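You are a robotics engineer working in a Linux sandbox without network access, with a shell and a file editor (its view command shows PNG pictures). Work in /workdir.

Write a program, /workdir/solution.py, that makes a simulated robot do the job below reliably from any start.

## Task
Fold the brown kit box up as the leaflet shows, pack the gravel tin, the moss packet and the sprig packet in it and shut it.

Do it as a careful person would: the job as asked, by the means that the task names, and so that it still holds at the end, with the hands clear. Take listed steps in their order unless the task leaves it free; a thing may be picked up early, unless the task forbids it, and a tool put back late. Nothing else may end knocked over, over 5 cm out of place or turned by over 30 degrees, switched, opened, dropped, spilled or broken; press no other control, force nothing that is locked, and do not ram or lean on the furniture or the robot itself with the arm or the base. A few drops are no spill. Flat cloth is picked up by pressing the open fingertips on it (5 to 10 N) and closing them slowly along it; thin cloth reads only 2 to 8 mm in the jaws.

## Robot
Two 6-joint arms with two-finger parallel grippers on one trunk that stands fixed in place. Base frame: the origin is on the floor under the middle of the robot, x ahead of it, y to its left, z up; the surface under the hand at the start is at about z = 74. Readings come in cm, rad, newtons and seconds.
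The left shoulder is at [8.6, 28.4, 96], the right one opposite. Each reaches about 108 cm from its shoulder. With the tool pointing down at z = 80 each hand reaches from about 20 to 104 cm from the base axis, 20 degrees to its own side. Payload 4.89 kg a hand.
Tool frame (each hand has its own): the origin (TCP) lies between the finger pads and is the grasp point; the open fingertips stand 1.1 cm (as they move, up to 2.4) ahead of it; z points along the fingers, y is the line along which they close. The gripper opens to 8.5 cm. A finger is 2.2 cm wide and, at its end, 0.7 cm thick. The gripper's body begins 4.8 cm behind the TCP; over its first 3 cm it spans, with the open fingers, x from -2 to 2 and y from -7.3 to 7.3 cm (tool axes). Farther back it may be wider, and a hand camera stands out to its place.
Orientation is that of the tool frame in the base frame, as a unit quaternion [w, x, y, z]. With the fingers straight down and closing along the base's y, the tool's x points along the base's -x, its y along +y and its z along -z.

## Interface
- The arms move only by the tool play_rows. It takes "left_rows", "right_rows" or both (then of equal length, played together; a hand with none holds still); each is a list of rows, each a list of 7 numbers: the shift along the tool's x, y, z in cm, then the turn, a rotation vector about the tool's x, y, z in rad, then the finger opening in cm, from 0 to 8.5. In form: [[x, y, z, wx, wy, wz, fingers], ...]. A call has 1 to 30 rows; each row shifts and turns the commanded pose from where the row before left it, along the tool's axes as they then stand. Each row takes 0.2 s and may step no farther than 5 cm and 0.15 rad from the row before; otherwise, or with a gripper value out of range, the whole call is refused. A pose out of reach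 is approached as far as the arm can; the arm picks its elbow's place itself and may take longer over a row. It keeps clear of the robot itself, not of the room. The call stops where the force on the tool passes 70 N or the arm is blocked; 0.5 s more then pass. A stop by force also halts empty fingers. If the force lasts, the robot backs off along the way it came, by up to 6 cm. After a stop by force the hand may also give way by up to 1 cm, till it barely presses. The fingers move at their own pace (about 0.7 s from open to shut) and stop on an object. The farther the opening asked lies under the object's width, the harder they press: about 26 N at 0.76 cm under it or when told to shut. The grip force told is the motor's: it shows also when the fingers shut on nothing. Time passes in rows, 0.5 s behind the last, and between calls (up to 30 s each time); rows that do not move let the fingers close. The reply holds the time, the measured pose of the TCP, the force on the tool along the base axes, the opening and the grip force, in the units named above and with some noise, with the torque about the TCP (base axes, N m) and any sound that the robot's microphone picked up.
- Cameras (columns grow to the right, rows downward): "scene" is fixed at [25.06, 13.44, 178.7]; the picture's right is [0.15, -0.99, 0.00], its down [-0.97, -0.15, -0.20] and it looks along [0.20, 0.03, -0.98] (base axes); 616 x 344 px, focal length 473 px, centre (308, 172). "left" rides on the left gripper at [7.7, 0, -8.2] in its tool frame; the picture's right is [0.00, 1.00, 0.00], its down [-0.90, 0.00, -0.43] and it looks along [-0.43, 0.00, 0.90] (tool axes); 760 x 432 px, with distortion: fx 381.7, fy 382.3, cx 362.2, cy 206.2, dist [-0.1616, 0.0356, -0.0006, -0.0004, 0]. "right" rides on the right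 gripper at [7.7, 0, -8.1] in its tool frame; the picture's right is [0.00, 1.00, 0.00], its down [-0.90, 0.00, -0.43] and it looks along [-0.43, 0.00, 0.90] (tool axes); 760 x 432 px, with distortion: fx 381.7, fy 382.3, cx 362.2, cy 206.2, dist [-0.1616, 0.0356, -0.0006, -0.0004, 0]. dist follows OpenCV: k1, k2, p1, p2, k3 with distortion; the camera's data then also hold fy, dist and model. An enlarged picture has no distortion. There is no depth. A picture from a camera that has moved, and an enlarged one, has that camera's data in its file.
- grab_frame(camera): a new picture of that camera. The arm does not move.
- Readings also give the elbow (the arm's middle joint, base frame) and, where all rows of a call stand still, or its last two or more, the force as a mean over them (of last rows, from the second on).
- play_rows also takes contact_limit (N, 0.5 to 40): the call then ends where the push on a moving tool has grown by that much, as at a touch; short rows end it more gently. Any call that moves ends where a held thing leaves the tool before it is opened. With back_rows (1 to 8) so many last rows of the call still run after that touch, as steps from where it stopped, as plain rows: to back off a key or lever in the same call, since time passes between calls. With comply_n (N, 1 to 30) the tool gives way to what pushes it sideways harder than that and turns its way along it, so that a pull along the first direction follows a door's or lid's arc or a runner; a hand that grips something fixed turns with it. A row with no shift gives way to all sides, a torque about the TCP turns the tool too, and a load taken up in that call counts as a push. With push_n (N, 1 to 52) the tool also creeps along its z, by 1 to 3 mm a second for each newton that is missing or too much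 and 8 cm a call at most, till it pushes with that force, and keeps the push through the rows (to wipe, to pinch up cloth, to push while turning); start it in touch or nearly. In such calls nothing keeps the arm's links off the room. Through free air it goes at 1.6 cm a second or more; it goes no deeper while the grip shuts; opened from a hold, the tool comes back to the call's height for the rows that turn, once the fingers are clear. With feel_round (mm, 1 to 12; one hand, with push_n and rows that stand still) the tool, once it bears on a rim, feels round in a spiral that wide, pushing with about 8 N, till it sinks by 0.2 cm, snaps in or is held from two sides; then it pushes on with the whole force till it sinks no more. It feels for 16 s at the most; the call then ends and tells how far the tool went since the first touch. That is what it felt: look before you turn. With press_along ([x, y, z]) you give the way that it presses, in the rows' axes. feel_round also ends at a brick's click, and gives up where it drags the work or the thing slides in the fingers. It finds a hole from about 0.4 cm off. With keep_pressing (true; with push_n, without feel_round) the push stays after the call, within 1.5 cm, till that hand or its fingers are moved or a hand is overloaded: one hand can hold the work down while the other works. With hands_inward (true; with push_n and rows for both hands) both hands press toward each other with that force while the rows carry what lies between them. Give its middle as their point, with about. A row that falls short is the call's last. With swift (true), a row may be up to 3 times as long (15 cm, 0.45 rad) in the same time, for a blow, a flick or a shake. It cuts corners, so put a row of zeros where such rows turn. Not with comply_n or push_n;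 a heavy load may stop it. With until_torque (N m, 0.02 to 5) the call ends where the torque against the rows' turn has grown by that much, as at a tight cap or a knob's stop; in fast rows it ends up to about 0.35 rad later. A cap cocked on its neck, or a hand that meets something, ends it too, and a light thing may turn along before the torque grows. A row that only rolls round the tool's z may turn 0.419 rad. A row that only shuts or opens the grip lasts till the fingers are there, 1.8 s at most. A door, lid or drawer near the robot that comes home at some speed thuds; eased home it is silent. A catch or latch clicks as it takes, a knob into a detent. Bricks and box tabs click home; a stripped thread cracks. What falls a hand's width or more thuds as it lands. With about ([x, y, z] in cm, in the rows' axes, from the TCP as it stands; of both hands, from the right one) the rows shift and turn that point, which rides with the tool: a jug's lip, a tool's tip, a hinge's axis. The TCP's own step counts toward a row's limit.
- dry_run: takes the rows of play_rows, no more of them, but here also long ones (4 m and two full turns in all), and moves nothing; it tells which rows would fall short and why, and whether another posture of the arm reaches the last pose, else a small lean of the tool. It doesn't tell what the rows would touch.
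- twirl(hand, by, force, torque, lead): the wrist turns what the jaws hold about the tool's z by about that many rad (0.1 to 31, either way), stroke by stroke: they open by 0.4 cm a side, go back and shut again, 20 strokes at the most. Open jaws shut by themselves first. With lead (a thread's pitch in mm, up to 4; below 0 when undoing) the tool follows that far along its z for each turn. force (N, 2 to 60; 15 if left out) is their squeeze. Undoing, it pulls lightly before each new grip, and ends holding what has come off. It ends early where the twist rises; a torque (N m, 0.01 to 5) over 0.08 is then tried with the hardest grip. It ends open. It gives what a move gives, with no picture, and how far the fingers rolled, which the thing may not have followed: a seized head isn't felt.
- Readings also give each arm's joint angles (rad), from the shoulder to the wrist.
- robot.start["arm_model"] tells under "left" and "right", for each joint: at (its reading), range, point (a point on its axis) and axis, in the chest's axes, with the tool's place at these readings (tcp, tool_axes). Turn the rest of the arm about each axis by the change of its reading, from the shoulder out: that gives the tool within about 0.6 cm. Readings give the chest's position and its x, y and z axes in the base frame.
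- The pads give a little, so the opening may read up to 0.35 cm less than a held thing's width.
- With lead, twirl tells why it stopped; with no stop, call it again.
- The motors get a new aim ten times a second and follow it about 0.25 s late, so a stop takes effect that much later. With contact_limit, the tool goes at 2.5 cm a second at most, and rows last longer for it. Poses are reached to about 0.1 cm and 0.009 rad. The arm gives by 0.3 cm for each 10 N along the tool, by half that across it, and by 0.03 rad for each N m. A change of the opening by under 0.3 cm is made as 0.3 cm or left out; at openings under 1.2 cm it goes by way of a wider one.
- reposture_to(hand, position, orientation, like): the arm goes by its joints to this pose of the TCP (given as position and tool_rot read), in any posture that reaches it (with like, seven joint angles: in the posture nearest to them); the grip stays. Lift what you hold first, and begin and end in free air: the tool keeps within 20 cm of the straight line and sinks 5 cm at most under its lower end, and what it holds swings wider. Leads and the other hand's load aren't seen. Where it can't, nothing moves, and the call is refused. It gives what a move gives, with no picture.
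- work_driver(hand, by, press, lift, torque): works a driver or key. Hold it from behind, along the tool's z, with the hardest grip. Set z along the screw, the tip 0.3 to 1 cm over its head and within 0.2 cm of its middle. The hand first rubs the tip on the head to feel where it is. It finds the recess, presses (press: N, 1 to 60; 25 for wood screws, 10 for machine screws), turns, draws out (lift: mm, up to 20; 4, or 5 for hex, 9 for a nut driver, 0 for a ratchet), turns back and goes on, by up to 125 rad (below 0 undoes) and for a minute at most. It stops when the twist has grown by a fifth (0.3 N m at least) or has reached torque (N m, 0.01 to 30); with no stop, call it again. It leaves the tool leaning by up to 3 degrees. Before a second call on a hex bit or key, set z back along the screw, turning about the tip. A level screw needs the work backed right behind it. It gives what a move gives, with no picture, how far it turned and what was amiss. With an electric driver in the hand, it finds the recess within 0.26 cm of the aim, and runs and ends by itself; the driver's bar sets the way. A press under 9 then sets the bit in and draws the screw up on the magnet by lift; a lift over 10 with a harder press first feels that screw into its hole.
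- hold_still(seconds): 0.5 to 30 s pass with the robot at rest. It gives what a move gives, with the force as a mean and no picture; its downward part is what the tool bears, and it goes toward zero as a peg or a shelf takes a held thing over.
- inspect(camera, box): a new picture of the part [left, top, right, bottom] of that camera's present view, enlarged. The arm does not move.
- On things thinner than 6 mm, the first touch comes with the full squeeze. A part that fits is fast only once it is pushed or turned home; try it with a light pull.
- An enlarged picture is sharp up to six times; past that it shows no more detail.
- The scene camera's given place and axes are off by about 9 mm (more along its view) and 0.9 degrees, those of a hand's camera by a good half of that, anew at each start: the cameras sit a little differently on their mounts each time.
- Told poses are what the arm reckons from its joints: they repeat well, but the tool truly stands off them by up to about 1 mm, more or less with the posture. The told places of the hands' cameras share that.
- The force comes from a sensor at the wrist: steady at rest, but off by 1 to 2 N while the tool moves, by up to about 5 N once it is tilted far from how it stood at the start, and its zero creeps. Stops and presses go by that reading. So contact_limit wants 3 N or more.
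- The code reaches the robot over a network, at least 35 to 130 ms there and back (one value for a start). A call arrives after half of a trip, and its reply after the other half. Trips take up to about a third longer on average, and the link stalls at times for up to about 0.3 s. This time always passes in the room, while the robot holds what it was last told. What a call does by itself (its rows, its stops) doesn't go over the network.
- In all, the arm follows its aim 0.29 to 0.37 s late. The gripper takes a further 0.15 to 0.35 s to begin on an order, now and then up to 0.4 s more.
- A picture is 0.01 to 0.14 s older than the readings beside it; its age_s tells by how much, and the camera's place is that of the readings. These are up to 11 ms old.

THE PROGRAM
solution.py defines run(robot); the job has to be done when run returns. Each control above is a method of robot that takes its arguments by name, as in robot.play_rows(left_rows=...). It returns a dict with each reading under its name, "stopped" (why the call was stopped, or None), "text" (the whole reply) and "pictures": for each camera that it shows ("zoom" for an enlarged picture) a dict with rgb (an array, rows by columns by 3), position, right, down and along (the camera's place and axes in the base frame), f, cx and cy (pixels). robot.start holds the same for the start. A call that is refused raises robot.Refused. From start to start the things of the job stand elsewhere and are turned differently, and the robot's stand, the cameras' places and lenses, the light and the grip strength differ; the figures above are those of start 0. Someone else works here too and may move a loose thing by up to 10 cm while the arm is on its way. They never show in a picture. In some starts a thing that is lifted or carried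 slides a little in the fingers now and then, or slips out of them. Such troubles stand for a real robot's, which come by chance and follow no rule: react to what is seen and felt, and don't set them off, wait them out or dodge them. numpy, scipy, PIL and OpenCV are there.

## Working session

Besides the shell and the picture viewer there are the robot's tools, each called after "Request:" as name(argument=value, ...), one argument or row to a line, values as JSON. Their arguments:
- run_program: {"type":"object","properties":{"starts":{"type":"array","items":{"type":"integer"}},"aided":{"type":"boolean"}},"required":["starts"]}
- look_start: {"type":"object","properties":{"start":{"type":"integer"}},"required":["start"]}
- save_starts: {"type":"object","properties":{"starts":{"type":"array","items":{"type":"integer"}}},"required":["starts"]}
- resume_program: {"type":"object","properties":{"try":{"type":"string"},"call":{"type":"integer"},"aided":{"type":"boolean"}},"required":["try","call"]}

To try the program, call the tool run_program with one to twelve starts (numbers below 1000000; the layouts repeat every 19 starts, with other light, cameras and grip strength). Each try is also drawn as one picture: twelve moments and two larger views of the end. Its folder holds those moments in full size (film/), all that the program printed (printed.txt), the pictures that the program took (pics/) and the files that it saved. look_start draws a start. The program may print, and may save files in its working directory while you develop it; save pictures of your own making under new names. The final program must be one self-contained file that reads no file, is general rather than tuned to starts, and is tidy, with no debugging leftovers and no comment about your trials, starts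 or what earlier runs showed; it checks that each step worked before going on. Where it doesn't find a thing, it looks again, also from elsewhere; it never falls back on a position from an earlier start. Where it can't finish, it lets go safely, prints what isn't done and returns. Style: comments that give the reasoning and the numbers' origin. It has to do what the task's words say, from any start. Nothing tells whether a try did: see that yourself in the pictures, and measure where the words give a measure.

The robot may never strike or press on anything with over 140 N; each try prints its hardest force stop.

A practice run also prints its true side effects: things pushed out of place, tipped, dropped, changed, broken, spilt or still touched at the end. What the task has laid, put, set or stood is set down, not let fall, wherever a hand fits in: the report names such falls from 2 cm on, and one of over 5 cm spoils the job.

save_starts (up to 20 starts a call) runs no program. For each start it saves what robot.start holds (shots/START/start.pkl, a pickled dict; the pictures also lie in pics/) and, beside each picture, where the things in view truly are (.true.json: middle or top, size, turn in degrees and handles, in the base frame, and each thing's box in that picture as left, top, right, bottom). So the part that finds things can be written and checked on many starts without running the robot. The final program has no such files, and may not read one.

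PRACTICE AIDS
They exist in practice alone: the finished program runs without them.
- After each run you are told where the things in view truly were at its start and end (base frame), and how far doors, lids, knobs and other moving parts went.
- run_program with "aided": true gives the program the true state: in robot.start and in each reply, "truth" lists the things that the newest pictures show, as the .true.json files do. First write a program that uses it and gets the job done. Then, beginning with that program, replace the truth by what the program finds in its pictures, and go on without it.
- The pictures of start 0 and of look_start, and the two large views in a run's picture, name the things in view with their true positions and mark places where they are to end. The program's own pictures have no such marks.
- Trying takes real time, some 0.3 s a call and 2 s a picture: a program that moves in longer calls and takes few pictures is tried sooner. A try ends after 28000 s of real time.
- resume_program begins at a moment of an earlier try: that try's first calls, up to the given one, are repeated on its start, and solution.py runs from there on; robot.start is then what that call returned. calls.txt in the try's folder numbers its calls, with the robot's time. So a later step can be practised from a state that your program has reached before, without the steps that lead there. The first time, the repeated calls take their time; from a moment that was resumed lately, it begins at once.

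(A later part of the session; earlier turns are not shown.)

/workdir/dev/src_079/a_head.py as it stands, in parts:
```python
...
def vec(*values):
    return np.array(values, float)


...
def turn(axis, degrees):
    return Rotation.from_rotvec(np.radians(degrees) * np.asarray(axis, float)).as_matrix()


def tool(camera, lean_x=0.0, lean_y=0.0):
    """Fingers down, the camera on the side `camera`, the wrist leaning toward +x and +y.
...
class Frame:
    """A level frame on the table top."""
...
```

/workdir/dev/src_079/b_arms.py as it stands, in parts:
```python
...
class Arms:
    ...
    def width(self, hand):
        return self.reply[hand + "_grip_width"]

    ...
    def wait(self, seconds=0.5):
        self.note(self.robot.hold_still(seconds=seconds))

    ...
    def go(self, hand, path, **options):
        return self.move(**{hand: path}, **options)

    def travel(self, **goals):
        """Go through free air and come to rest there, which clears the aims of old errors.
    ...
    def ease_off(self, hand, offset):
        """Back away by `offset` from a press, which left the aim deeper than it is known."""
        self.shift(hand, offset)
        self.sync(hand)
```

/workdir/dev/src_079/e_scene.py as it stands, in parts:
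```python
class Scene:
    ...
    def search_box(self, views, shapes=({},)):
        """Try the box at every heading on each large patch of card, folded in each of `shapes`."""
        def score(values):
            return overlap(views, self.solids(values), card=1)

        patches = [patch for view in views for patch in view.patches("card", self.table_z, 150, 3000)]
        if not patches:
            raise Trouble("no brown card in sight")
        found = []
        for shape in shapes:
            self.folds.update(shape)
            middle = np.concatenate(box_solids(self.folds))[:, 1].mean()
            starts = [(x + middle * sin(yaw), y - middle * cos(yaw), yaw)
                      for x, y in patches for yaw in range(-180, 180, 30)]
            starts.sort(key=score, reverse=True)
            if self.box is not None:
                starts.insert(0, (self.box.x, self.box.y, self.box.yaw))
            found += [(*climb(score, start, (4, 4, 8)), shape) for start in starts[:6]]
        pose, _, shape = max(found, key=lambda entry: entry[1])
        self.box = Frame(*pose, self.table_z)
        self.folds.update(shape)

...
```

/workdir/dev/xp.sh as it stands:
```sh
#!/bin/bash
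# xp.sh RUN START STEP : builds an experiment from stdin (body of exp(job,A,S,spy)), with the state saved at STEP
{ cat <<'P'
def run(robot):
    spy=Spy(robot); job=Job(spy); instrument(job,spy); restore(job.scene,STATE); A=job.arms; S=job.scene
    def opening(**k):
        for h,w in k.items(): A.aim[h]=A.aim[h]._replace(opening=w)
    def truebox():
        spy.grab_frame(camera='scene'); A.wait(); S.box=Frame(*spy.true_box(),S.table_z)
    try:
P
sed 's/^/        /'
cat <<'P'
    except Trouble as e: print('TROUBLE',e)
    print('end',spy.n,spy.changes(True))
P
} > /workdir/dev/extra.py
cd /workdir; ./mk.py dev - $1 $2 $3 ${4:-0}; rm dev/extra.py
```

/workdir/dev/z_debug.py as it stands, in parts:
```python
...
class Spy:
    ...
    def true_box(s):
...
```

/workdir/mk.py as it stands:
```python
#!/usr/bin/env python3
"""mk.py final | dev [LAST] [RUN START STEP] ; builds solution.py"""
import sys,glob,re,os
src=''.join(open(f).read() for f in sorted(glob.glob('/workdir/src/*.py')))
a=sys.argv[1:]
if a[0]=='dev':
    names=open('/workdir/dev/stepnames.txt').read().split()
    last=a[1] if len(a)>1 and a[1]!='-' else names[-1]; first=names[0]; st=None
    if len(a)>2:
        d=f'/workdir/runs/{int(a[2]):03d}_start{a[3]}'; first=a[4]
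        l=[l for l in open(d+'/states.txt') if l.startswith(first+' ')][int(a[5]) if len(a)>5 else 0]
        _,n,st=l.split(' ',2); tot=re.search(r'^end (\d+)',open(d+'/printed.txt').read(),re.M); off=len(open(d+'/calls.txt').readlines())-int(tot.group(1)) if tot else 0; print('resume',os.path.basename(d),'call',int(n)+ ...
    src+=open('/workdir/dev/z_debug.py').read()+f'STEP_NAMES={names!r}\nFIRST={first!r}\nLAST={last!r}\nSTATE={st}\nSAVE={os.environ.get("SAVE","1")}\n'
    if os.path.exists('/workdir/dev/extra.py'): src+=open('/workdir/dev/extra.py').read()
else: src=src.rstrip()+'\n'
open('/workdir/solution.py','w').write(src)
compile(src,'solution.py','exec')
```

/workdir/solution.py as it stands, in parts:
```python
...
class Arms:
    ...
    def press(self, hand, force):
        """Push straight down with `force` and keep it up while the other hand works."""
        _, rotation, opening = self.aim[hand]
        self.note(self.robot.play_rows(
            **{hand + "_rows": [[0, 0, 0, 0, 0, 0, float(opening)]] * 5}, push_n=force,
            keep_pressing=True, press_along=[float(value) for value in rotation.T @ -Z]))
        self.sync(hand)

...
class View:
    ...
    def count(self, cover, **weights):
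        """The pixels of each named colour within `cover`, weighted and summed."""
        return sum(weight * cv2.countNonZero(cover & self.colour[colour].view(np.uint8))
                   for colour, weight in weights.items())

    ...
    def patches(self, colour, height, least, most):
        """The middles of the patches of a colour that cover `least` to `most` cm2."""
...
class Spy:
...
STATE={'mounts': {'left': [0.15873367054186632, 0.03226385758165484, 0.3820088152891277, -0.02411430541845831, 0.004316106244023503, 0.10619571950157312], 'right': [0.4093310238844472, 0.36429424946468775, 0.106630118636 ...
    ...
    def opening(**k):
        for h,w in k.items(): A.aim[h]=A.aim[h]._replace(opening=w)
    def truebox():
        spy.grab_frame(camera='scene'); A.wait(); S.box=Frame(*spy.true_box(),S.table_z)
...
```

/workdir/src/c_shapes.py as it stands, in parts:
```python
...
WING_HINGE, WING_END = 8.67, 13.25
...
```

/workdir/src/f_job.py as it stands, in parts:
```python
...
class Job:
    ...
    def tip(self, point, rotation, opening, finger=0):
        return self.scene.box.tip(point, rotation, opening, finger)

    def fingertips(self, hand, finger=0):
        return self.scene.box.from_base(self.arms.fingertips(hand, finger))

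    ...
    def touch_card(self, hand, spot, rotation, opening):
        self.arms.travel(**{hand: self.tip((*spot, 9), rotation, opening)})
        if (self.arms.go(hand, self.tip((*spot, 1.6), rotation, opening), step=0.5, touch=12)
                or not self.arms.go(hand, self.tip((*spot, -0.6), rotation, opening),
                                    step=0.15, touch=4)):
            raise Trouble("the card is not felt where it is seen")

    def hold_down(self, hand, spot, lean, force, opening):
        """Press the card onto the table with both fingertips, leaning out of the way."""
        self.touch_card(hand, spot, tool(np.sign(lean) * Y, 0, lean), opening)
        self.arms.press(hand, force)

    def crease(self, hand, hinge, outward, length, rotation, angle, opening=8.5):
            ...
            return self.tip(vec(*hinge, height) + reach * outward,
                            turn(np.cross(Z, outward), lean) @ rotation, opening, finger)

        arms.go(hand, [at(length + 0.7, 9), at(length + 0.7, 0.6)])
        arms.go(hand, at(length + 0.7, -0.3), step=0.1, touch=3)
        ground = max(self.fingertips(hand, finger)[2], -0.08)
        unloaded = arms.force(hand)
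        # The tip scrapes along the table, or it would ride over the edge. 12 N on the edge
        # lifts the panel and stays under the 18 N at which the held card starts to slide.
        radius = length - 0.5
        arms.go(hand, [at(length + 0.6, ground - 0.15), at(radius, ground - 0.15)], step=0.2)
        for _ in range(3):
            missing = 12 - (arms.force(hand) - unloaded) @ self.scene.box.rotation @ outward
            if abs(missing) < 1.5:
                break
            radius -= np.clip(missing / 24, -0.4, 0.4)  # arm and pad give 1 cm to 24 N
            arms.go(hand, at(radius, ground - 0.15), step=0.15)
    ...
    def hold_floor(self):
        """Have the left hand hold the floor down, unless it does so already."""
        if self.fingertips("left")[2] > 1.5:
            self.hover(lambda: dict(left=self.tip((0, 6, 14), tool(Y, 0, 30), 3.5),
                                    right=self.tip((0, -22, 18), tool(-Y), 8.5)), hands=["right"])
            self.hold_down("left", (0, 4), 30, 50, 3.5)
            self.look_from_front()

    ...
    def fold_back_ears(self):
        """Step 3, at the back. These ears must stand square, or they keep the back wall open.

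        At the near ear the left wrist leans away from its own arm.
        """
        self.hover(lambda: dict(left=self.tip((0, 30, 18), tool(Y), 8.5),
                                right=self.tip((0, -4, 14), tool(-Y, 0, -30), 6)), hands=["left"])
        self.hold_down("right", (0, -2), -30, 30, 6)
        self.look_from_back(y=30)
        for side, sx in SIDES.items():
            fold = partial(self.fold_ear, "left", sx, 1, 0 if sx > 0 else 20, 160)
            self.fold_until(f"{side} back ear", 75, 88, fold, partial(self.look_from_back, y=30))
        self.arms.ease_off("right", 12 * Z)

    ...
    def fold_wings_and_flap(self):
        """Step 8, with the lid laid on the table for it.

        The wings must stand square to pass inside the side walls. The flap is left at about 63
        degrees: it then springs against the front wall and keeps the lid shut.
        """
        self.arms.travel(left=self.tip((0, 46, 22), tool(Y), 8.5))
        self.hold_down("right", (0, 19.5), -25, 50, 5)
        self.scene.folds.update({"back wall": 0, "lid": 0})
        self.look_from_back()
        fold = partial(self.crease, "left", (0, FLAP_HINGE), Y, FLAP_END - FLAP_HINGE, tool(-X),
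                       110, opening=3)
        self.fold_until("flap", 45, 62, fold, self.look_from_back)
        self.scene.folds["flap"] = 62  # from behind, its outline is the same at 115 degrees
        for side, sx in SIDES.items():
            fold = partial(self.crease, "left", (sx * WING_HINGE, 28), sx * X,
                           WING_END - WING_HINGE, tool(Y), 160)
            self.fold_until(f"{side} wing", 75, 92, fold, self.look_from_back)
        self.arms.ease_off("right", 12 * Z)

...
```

```bash
cd /workdir; cut -c1-150 runs/084_start18/log.txt | sed -n '9,90p'
```

```text
   4   620 hold
      R [0.6 0.2 1. ] [39.22, 10.82, 77.54] 5.04 [-0.03  0.12  0.04]
   5   624 play r[ 0.04 19.48  1.68] w5.04 F[1 0 1] BW=7 LID=-2
      R [ 0.6 -0.2  1.6] [39.28, 10.79, 76.68] 5.04 [0.03 0.13 0.03]
   6   627 play r[ 0.1  19.45  0.82] w5.04 F[1 0 2] BW=0 LID=-0 STOP touch
      R [-4.1 -1.8 45.4] [39.34, 10.85, 76.36] 5.9 [-0.14  0.66  0.01]
   7   628 play r[ 0.15 19.46  0.67] w5.90 F[-4 -2 45]
      R [-1.2 11.4 28.1] [39.38, 11.18, 74.88] 8.78 [-0.28  0.21  0.06]
   8   631 play l[ 0.02 42.01 16.97] w8.53 F[0 0 0] off[ 0.14 -0.31  0.41]
      R [-1.3  7.4 26.3] [39.32, 11.11, 74.07] 8.78 [-0.31  0.35 -0.04]
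   9   632 hold off[ 0.13 -0.33  0.16]
   #1 fit_box [39.12 -7.98 -0.29] z74.00 err [-0.04  0.16  0.01] 
      R [-1.6  7.  26.6] [39.32, 11.11, 74.05] 8.78 [-0.3   0.35  0.01]
  11   636 play l[ 0.05 36.87  0.75] w2.99 F[-1  0  0]
      R [-1.8  6.8 26.9] [39.32, 11.1, 74.04] 8.78 [-0.35  0.31 -0.02]
  12   638 play l[-0.03 36.91  0.22] w2.99 F[-1  0  0] STOP touch
      R [-1.2  6.5 26.5] [39.32, 11.1, 74.04] 8.78 [-0.36  0.37  0.01]
  13   640 play l[ 0.11 35.96  0.2 ] w3.20 F[0 9 5]
      R [-1.4  5.2 26.5] [39.32, 11.07, 74.03] 8.78 [-0.31  0.35  0.03]
  14   641 play l[ 0.11 35.92  0.21] w3.24 F[ 0 10  6]
      R [-1.4  4.4 26.2] [39.31, 11.04, 74.03] 8.78 [-0.28  0.33  0.03]
  15   642 play l[ 0.11 35.89  0.2 ] w3.24 F[ 0 11  6]
      R [-2.   1.2 25.5] [39.33, 10.93, 73.95] 8.78 [-0.3   0.31  0.05]
  16   644 play l[ 0.1  35.82  0.7 ] w3.10 F[ 0  4 -1] FL=7 off[ 0.12 -0.34  0.13] STOP stopped in row 3 (left hand): the held thing left the tool; th
      R [-1.  -1.8 21.5] [39.32, 10.82, 73.8] 8.78 [-0.25  0.2   0.04]
  17   649 play l[ 0.06 33.27  4.02] w3.35 F[-4 14 14] FL=59 off[ 0.22 -0.56  0.59]
      R [-0.6 -1.2 21.2] [39.32, 10.83, 73.79] 8.78 [-0.25  0.28  0.09]
  18   651 play l[-0.04 36.64  1.07] w2.99 F[-1  1  1] FL=21 off[ 0.22 -0.56  0.59]
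      R [-1.2 -1.9 21.5] [39.32, 10.83, 73.78] 8.78 [-0.18  0.19  0.03]
  19   655 play l[ 0.03 30.74  3.57] w3.10 F[-1  4  2] FL=99 off[ 0.22 -0.56  0.59]
      R [-1.1 -1.1 21.5] [39.32, 10.84, 73.77] 8.78 [-0.27  0.21  0.05]
  20   662 hold off[ 0.22 -0.56  0.59]
      R [-0.8 -1.4 21.2] [39.32, 10.84, 73.76] 8.78 [-0.22  0.23  0.06]
  21   665 play l[ 0.04 33.21  9.13] w2.99 F[-1  0  0] FL=57 off[ 0.22 -0.56  0.59]
      R [-0.8 -0.5 21. ] [39.32, 10.84, 73.76] 8.78 [-0.29  0.23  0.05]
  22   669 play l[ 0.01 41.98 16.96] w8.53 F[ 0  0 -1] off[ 0.22 -0.56  0.59]
      R [-1.  -0.6 21. ] [39.32, 10.84, 73.76] 8.78 [-0.27  0.2   0.04]
  23   670 hold off[ 0.22 -0.56  0.59]
   #2 fit_box [39.35 -8.29  0.25] z74.00 err [ 0.01  0.25 -0.06] flap=80/57.1 
      R [-0.7 -0.5 20.5] [39.32, 10.85, 73.75] 8.78 [-0.25  0.21  0.03]
  25   673 play l[ 9.66 28.06  0.95] w8.53 F[0 0 0]
      R [-0.8 -0.4 20.4] [39.32, 10.85, 73.75] 8.78 [-0.27  0.21  0.03]
  26   675 play l[ 9.74 28.04  0.35] w8.53 F[-1  0  0] STOP touch
      R [-1.1 -0.3 20.8] [39.32, 10.86, 73.72] 8.78 [-0.26  0.2   0.04]
  27   677 play l[ 8.93 28.    0.37] w8.57 F[8 0 3]
      R [-1.7 -0.2 21.3] [39.3, 10.86, 73.72] 8.78 [-0.32  0.24  0.1 ]
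  28   678 play l[ 8.89 28.01  0.37] w8.57 F[10  2  2]
      R [-3.5  0.6 19.6] [39.21, 10.89, 73.65] 8.78 [-0.28  0.19  0.07]
  29   684 play l[ 5.81 28.01  3.88] w8.53 F[0 1 0] FWG=0 off[ 0.09 -0.27  0.65]
      R [-3.8  1.  19.9] [39.21, 10.89, 73.65] 8.78 [-0.33  0.16  0.05]
  30   686 play l[ 9.52 28.05  1.28] w8.53 F[-1  0  0] off[ 0.09 -0.27  0.65]
      R [-3.   0.8 19.4] [39.22, 10.89, 73.65] 8.78 [-0.28  0.23  0.05]
  31   691 play l[ 1.31 28.06  2.29] w8.53 F[0 1 0] off[ 0.09 -0.27  0.66]
      R [-3.2  0.7 19.5] [39.22, 10.89, 73.64] 8.78 [-0.28  0.19  0.04]
  32   697 hold off[ 0.11 -0.27  0.66]
      R [-3.3  1.  19.5] [39.23, 10.89, 73.64] 8.78 [-0.32  0.15  0.  ]
  33   701 play l[ 6.   28.03  9.4 ] w8.53 F[0 1 0] off[ 0.11 -0.27  0.7 ]
      R [-3.   0.9 19.2] [39.23, 10.89, 73.64] 8.78 [-0.3   0.19  0.01]
  34   702 play l[ 0.15 42.07 17.02] w8.53 F[0 0 0] off[ 0.11 -0.27  0.66]
      R [-2.8  0.9 19.4] [39.23, 10.89, 73.64] 8.78 [-0.3   0.19  0.  ]
  35   703 hold off[ 0.11 -0.27  0.66]
   #3 fit_box [39.45 -8.28  1.09] z74.00 err [-0.01  0.28  0.17] far wing=-1/0.1 
      R [-3.1  1.2 19.1] [39.23, 10.9, 73.63] 8.78 [-0.26  0.16 -0.01]
  37   706 play l[ 9.76 27.94  1.02] w8.53 F[0 0 0] off[ 0.02 -0.28 -0.13]
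      R [-2.5  1.2 19. ] [39.23, 10.9, 73.63] 8.78 [-0.3   0.22  0.02]
  38   709 play l[ 9.76 27.96  0.4 ] w8.53 F[-1  0  0] off[ 0.02 -0.28 -0.13] STOP touch
      R [-3.3  1.  19.5] [39.23, 10.89, 73.63] 8.78 [-0.32  0.19  0.03]
  39   711 play l[ 8.92 27.93  0.37] w8.57 F[9 0 2] off[ 0.02 -0.28 -0.13]
      R [-4.3  0.1 19.3] [39.19, 10.88, 73.63] 8.78 [-0.25  0.19  0.13]
  40   712 play l[ 8.84 27.95  0.33] w8.57 F[11  2  2] off[ 0.08 -0.31  0.2 ]
      R [-5.1  0.2 17.6] [39.17, 10.86, 73.57] 8.78 [-0.23  0.17  0.04]
  41   718 play l[ 5.73 27.91  3.88] w8.53 F[0 0 0] off[ 0.19 -0.36  1.04]
      R [-5.   0.7 17.5] [39.17, 10.86, 73.57] 8.78 [-0.27  0.16  0.02]
  42   720 play l[ 9.53 28.    1.25] w8.53 F[0 0 0] off[ 0.19 -0.36  1.04]
      R [-5.   1.  17.4] [39.18, 10.87, 73.56] 8.78 [-0.31  0.15  0.01]
  43   724 play l[ 1.27 27.91  2.21] w8.53 F[0 1 0] off[ 0.19 -0.36  1.04]
      R [-4.9  0.4 17.2] [39.19, 10.87, 73.56] 8.78 [-0.22  0.14 -0.02]
  44   730 hold off[ 0.19 -0.36  1.04]
      R [-4.1  0.8 17. ] [39.19, 10.87, 73.56] 8.78 [-0.28  0.2   0.02]
  45   734 play l[ 5.92 27.96  9.29] w8.53 F[ 0  0 -1] off[ 0.19 -0.36  1.04]
      R [-4.1  1.1 17.1] [39.2, 10.87, 73.56] 8.78 [-0.29  0.18  0.01]
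  46   736 play l[-0.02 41.91 17.01] w8.53 F[-1  0 -1] off[ 0.19 -0.36  1.04]
```

```bash
cd /workdir; for d in runs/078_* runs/079_* runs/073_*; do echo -n "$d "; grep -A1 -E 'STOP touch' $d/log.txt | grep -E 'F\[ *-?[0-9]+ +-?[0-9]+ +(2[4-9]|[345][0-9])\]' | grep -vE 'w0\.' | grep -oE '[lr]\[[^]]*\] w[0-9.]+ F\[[^]]*\]' | sed -E 's/\[[^]]* ([-0-9.]+) *\] w/ z\1 w/' | tr '\n' '|'; echo; done; grep -n "finger_force" -r runs/079_start18/*.txt | head -3; ls runs/079_start18 | head; head -c 600 runs/079_start18/calls.txt
```

```text
runs/078_start10 l z0.81 w3.81 F[-6 -3 48]|r z0.75 w6.35 F[-3 -2 29]|r z0.64 w5.52 F[-6 -5 48]|
runs/078_start11 l z0.79 w3.84 F[-3 -4 50]|r z0.82 w6.39 F[-3 -4 29]|r z0.69 w5.52 F[-6 -5 50]|
runs/078_start12 l z0.82 w3.71 F[-5 -3 48]|r z0.78 w6.27 F[-3 -5 30]|r z0.65 w5.44 F[-5 -6 47]|
runs/078_start6 l z0.84 w3.73 F[-8 -5 48]|r z0.79 w6.28 F[-2 -4 30]|r z0.69 w5.40 F[-7 -4 49]|
runs/078_start7 l z0.84 w3.68 F[-5 -6 48]|r z0.79 w6.20 F[-5 -3 31]|r z0.69 w5.32 F[-7 -5 48]|
runs/078_start8 l z0.81 w3.69 F[-6 -4 49]|r z0.86 w6.17 F[-2 -3 30]|r z0.74 w5.24 F[-6 -6 49]|
runs/079_start13 l z0.81 w3.72 F[-8 -3 49]|r z0.79 w6.16 F[-4 -6 31]|r z0.7 w5.28 F[-6 -4 49]|
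runs/079_start14 l z0.8 w3.79 F[-6 -4 47]|r z0.83 w6.31 F[-2 -2 29]|r z0.68 w5.64 F[-6 -6 46]|
runs/079_start15 l z0.83 w3.76 F[-7 -3 49]|r z0.79 w6.28 F[-2 -1 29]|r z0.67 w5.40 F[-6 -5 49]|
runs/079_start16 l z0.85 w3.67 F[-5 -3 49]|r z0.77 w6.16 F[-3 -3 31]|r z0.68 w5.29 F[-5 -8 49]|
runs/079_start17 l z0.79 w3.80 F[-3 -4 48]|r z0.77 w6.40 F[-2  0 29]|
runs/079_start18 l z0.78 w3.92 F[-3 -3 49]|r z0.81 w6.44 F[-3 -2 30]|r z0.67 w5.98 F[-3  0 46]|r z0.7 w5.87 F[-5  1 46]|
runs/079_start9 l z0.84 w3.72 F[-6 -2 48]|r z0.78 w6.28 F[-2 -2 30]|r z0.68 w5.36 F[-5 -5 48]|
runs/073_start1 l z0.83 w3.75 F[-4 -2 48]|r z0.8 w6.33 F[-3 -3 31]|r z0.7 w5.36 F[-6 -5 48]|
runs/073_start15 l z0.81 w3.76 F[-7 -3 49]|r z0.81 w6.28 F[-2 -2 29]|r z0.67 w5.40 F[-7 -2 50]|
runs/073_start2 l z0.84 w3.67 F[-7 -2 49]|r z0.78 w6.26 F[-4  2 29]|r z0.72 w5.25 F[-8 -3 49]|
runs/073_start3 l z0.82 w3.81 F[-6 -3 48]|r z0.85 w6.33 F[-4 -1 31]|r z0.68 w5.64 F[-7 -3 47]|
runs/073_start4 l z0.79 w3.68 F[-6 -6 51]|r z0.83 w6.21 F[-4 -3 31]|r z0.73 w5.31 F[-6 -5 48]|
runs/073_start5 l z0.8 w3.76 F[-3 -7 50]|r z0.82 w6.28 F[-3 -2 29]|r z0.7 w5.40 F[-6 -4 47]|
calls.txt
film
film.png
log.txt
pics
printed.txt
solution.py
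states.txt
1 2.6 s play_rows
2 3.7 s hold_still
3 3.7 s grab_frame
4 3.9 s grab_frame
5 5.5 s play_rows
6 6.5 s hold_still
7 6.6 s grab_frame
8 6.7 s grab_frame
9 11.1 s play_rows
10 12.2 s hold_still
11 12.3 s grab_frame
12 12.4 s grab_frame
13 13.9 s play_rows
14 15.0 s hold_still
15 18.8 s play_rows
16 21.8 s play_rows
17 26.9 s play_rows
18 28.0 s hold_still
19 31.8 s play_rows
20 34.8 s play_rows
21 40.8 s play_rows
22 42.2 s play_rows
23 43.2 s play_rows
24 48.4 s play_rows
25 49.5 s hold_still
26 49.5 s grab_frame
27 49.6 s grab_frame
28 53.2 s play_rows
29 54.2 s hold_still
30 54.3 s grab_frame
3
```

```bash
cd /workdir; cat > dev/xp_hold.txt <<'E'
job.place=Frame(*STATE['place']); opening(**STATE['openings'])
A.travel(left=job.tip((0,46,22),tool(Y),8.5))
S.folds.update({"back wall":0,"lid":0})
sx=1
for force,op,hy,lean,py in ((50,4,19.5,-25,28),(40,5,19.5,-25,28),(50,3.5,19.5,-25,28),(50,4,21,-32,27),(45,4,21.5,-35,26.5),(50,4,19.5,-25,26)):
    try:
        job.hold_down("right",(0,hy),lean,force,op); w0=A.width('right'); A.wait(2)
        truebox(); y0=spy.true_box()
        rot=tool(Y); out=sx*X; finger=int(np.sign(rot[:,1]@out))
        def at(reach,h): return job.tip(vec(sx*WING_HINGE,py,h)+reach*out, turn(np.cross(Z,out),5)@rot,8.5,finger)
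        L=WING_END-WING_HINGE
        A.go('left',[at(L+.7,12),at(L+.7,.6)]); A.go('left',at(L+.7,-.3),step=.1,touch=3)
        g=max(job.fingertips('left',finger)[2],-.08); u=A.force('left'); o=''
        A.go('left',at(L+.6,g-.15))
        for d in (.5,.7,.9,1.1,1.3):
            A.go('left',at(L-d,g-.15),step=.2); A.wait(1)
            o+=f" | {(A.force('left')-u)@S.box.rotation@out:.1f}N {spy.true_box()[2]-y0[2]:.2f}"
        print(force,op,hy,lean,py,'w',w0,A.width('right'),A.force('right'),o)
        A.go('left',[at(L+.7,.5),at(L+.7,12),job.tip((0,40,16),rot,8.5)])
    except (Trouble,spy.Refused) as e: print(force,op,hy,lean,py,e); A.go('left',job.tip((0,40,16),tool(Y),8.5))
    A.ease_off('right',12*Z); truebox(); sx=-sx if 0 else sx
E
dev/xp.sh 79 18 fold_wings_and_flap 0 < dev/xp_hold.txt
```

```text
resume 079_start18 call 306 (offset 0 )
```

Request:
resume_program(
  try="079_start18",
  call=306,
  aided=true,
)

```text
start 18: the program ran to its end; ended at 861 s after 158 calls; force stops 0; side effects: none; picture: runs/085_start18/film.png
truly, at the start (base frame, cm): brown kit box middle [41.8, 15.2, 74.1], turned 1.0 degrees; gravel tin middle [63.1, -3.5, 75.0], turned -141.0 degrees; brown kit box inside top [41.8, 15.3, 74.3], turned 1.0 degrees; moss packet middle [28.7, -17.5, 75.0], turned 40.0 degrees; sprig packet middle [40.0, -13.3, 75.0], turned 44.0 degrees; leaflet middle [69.4, 34.9, 87.3], turned -96.0 degrees; brown kit box right side middle [53.6, 15.4, 74.1], turned to 0.0 degrees (shut 90.0, open 0.0); brown kit box right back ear middle [53.3, 27.7, 74.1], turned to 0.0 degrees (shut 90.0, open 0.0); brown kit box inner wall middle [42.2, -3.1, 74.1], turned to -0.0 degrees (shut 90.0, open 0.0); brown kit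 box right front ear middle [53.9, 3.2, 74.1], turned to -0.0 degrees (shut 90.0, open 0.0); brown kit box wall top middle [42.2, -0.2, 74.1], turned to -0.0 degrees (shut 90.0, open 0.0); brown kit box back wall middle [41.5, 27.5, 74.1], turned to -0.0 degrees (shut 90.0, open 0.0); brown kit box right lid wing middle [52.1, 39.9, 74.1], turned to 0.0 degrees (shut 90.0, open 0.0); brown kit box front wall middle [42.1, 2.8, 74.1], turned to -0.0 degrees (shut 90.0, open 0.0); brown kit box lid middle [41.3, 39.3, 74.1], turned to 0.0 degrees (shut 90.0, open 0.0); brown kit box left front ear middle [30.3, 2.6, 74.1], turned to -0.0 degrees (shut 90.0, open 0.0)
truly, at the end (base frame, cm): brown kit box middle [39.5, -7.9, 74.1], turned 3.0 degrees; gravel tin middle [43.8, -10.3, 75.3], turned -138.0 degrees; brown kit box inside top [39.5, -7.7, 74.3], turned 3.0 degrees; moss packet middle [36.1, -10.8, 75.3], turned 2.0 degrees; sprig packet middle [39.3, -3.8, 75.3], turned 2.0 degrees; brown kit box lid middle [38.4, 16.2, 74.2], turned to -0.2 degrees (shut 90.0, open 0.0); brown kit box back wall middle [38.9, 4.4, 74.2], turned to 0.2 degrees (shut 90.0, open 0.0); brown kit box right back ear middle [45.2, 1.9, 76.8], turned to 86.9 degrees (shut 90.0, open 0.0); brown kit box left back ear middle [32.8, 1.3, 76.8], turned to 86.6 degrees (shut 90.0, open 0.0); brown kit box lid flap middle [37.9, 27.6, 74.2], turned to 0.2 degrees (shut 90.0, open 0.0); brown kit box right lid wing middle [49.1, 17.1, 74.2], turned to 1.4 degrees (shut 90.0, open 0.0); brown kit box left lid wing middle [27.6, 16.1, 74.2], turned to 0.6 degrees (shut 90.0, open 0.0); brown kit box right side middle [48.6, -7.4, 76.8], turned to 90.7 degrees (shut 90.0, open 0.0); brown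 kit box left side middle [30.3, -8.3, 76.8], turned to 89.4 degrees (shut 90.0, open 0.0); brown kit box wall top middle [39.9, -17.2, 79.4], turned to 92.1 degrees (shut 90.0, open 0.0); brown kit box inner wall middle [39.9, -16.8, 76.8], turned to 87.2 degrees (shut 90.0, open 0.0)
truly, parts that move: brown kit box right side turns from 90 (shut) to 0 (open) degrees: 0 at the start, 0 to 91.1 on the way, 90.7 at the end; brown kit box right back ear turns from 90 (shut) to 0 (open) degrees: 0 at the start, 0 to 87.3 on the way, 86.9 at the end; brown kit box inner wall turns from 90 (shut) to 0 (open) degrees: -0 at the start, -0 to 87.2 on the way, 87.2 at the end; brown kit box right front ear turns from 90 (shut) to 0 (open) degrees: -0 at the start, -0 to 89.6 on the way, 89.6 at the end; brown kit box wall top turns from 90 (shut) to 0 (open) degrees: -0 at the start, -0 to 92.3 on the way, 92.1 at the end; brown kit box back wall turns from 90 (shut) to 0 (open) degrees: -0 at the start, -0.1 to 32.4 on the way, 0.2 at the end; brown kit box right lid wing turns from 90 (shut) to 0 (open) degrees: 0 at the start, 0 to 4.2 on the way, 1.4 at the end; brown kit box front wall turns from 90 (shut) to 0 (open) degrees: -0 at the start, -0 to 89.5 on the way, 89.5 at the end
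50 4 19.5 -25 28 w 4.68 4.75 [-6.3 -2.9 50.7]  | 6.6N 0.00 | 13.3N 0.00 | 17.3N 0.00 | 21.5N 0.56 | 23.5N 0.56
40 5 19.5 -25 28 w 5.54 5.62 [-6.5 -1.  40.3]  | 10.0N 0.00 | 12.5N 0.00 | 16.7N 0.06 | 18.8N 0.50 | 19.8N 0.79
50 3.5 19.5 -25 28 w 4.03 4.18 [-7.9 -4.1 50.7]  | 8.5N 0.00 | 12.8N 0.00 | 18.5N 0.00 | 22.2N 0.00 | 24.1N 0.50
50 4 21 -32 27 w 4.57 4.72 [-7.  -1.  50.6]  | 10.4N 0.00 | 15.8N 0.00 | 19.2N 0.00 | 23.3N 0.12 | 25.1N 0.34
45 4 21.5 -35 26.5 w 4.43 4.54 [-6.5 -1.6 45. ]  | 9.9N 0.00 | 16.4N 0.00 | 20.4N 0.00 | 22.1N -0.01 | 24.7N 0.43
50 4 19.5 -25 26 w 4.64 4.75 [-7.7 -2.6 51.1]  | 10.5N -0.22 | 17.2N 0.00 | 19.7N 0.00 | 24.2N 0.00 | 26.1N 0.29
end 158  NS=89 FS=91 NFE=90 FFE=90 NBE=87 FBE=87 FW=90 WT=92 IW=87 FWG=1
```

```bash
cd /workdir; python3 - <<'E'
p='src/f_job.py'; s=open(p).read()
def rep(a,b):
    global s
    assert s.count(a)==1,(s.count(a),a)
    s=s.replace(a,b)
rep('''    def hold_down(self, hand, spot, lean, force, opening):
        """Press the card onto the table with both fingertips, leaning out of the way."""
        self.touch_card(hand, spot, tool(np.sign(lean) * Y, 0, lean), opening)
        self.arms.press(hand, force)
''','''    def hold_down(self, hand, spot, lean):
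        """Press the card onto the table with both fingertips, leaning out of the way.

        45 N keep it still against a push of 20 N. Set wider apart, the fingers would splay.
        """
        self.touch_card(hand, spot, tool(np.sign(lean) * Y, 0, lean), 3.5)
        self.arms.press(hand, 45)
''')
rep('self.hold_down("left", (0, 4), 30, 50, 3.5)','self.hold_down("left", (0, 4), 30)')
rep('''right=self.tip((0, -4, 14), tool(-Y, 0, -30), 6)), hands=["left"])
        self.hold_down("right", (0, -2), -30, 30, 6)''','''right=self.tip((0, -4, 14), tool(-Y, 0, -30), 4)), hands=["left"])
        self.hold_down("right", (0, -2), -30)''')
rep('self.hold_down("right", (0, 19.5), -25, 50, 5)','self.hold_down("right", (0, 19.5), -25)')
rep('''lifts the panel and stays under the 18 N at which the held card starts to slide.''','''lifts the panel and stays well under the push at which the held card slides.''')
open(p,'w').write(s)
p='src/e_scene.py'; s=open(p).read()
rep('''        patches = [patch for view in views for patch in view.patches("card", self.table_z, 150, 3000)]
''','''        patches = [patch for view in views
                   for patch in view.patches("card", self.table_z, 150, 3000)]
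''')
open(p,'w').write(s)
E
./mk.py final; awk 'length>100{print FILENAME": "FNR}' solution.py; python3 -m pyflakes solution.py; SAVE=0 ./mk.py dev
```

```text
solution.py: 1140
python3.13: No module named pyflakes
```

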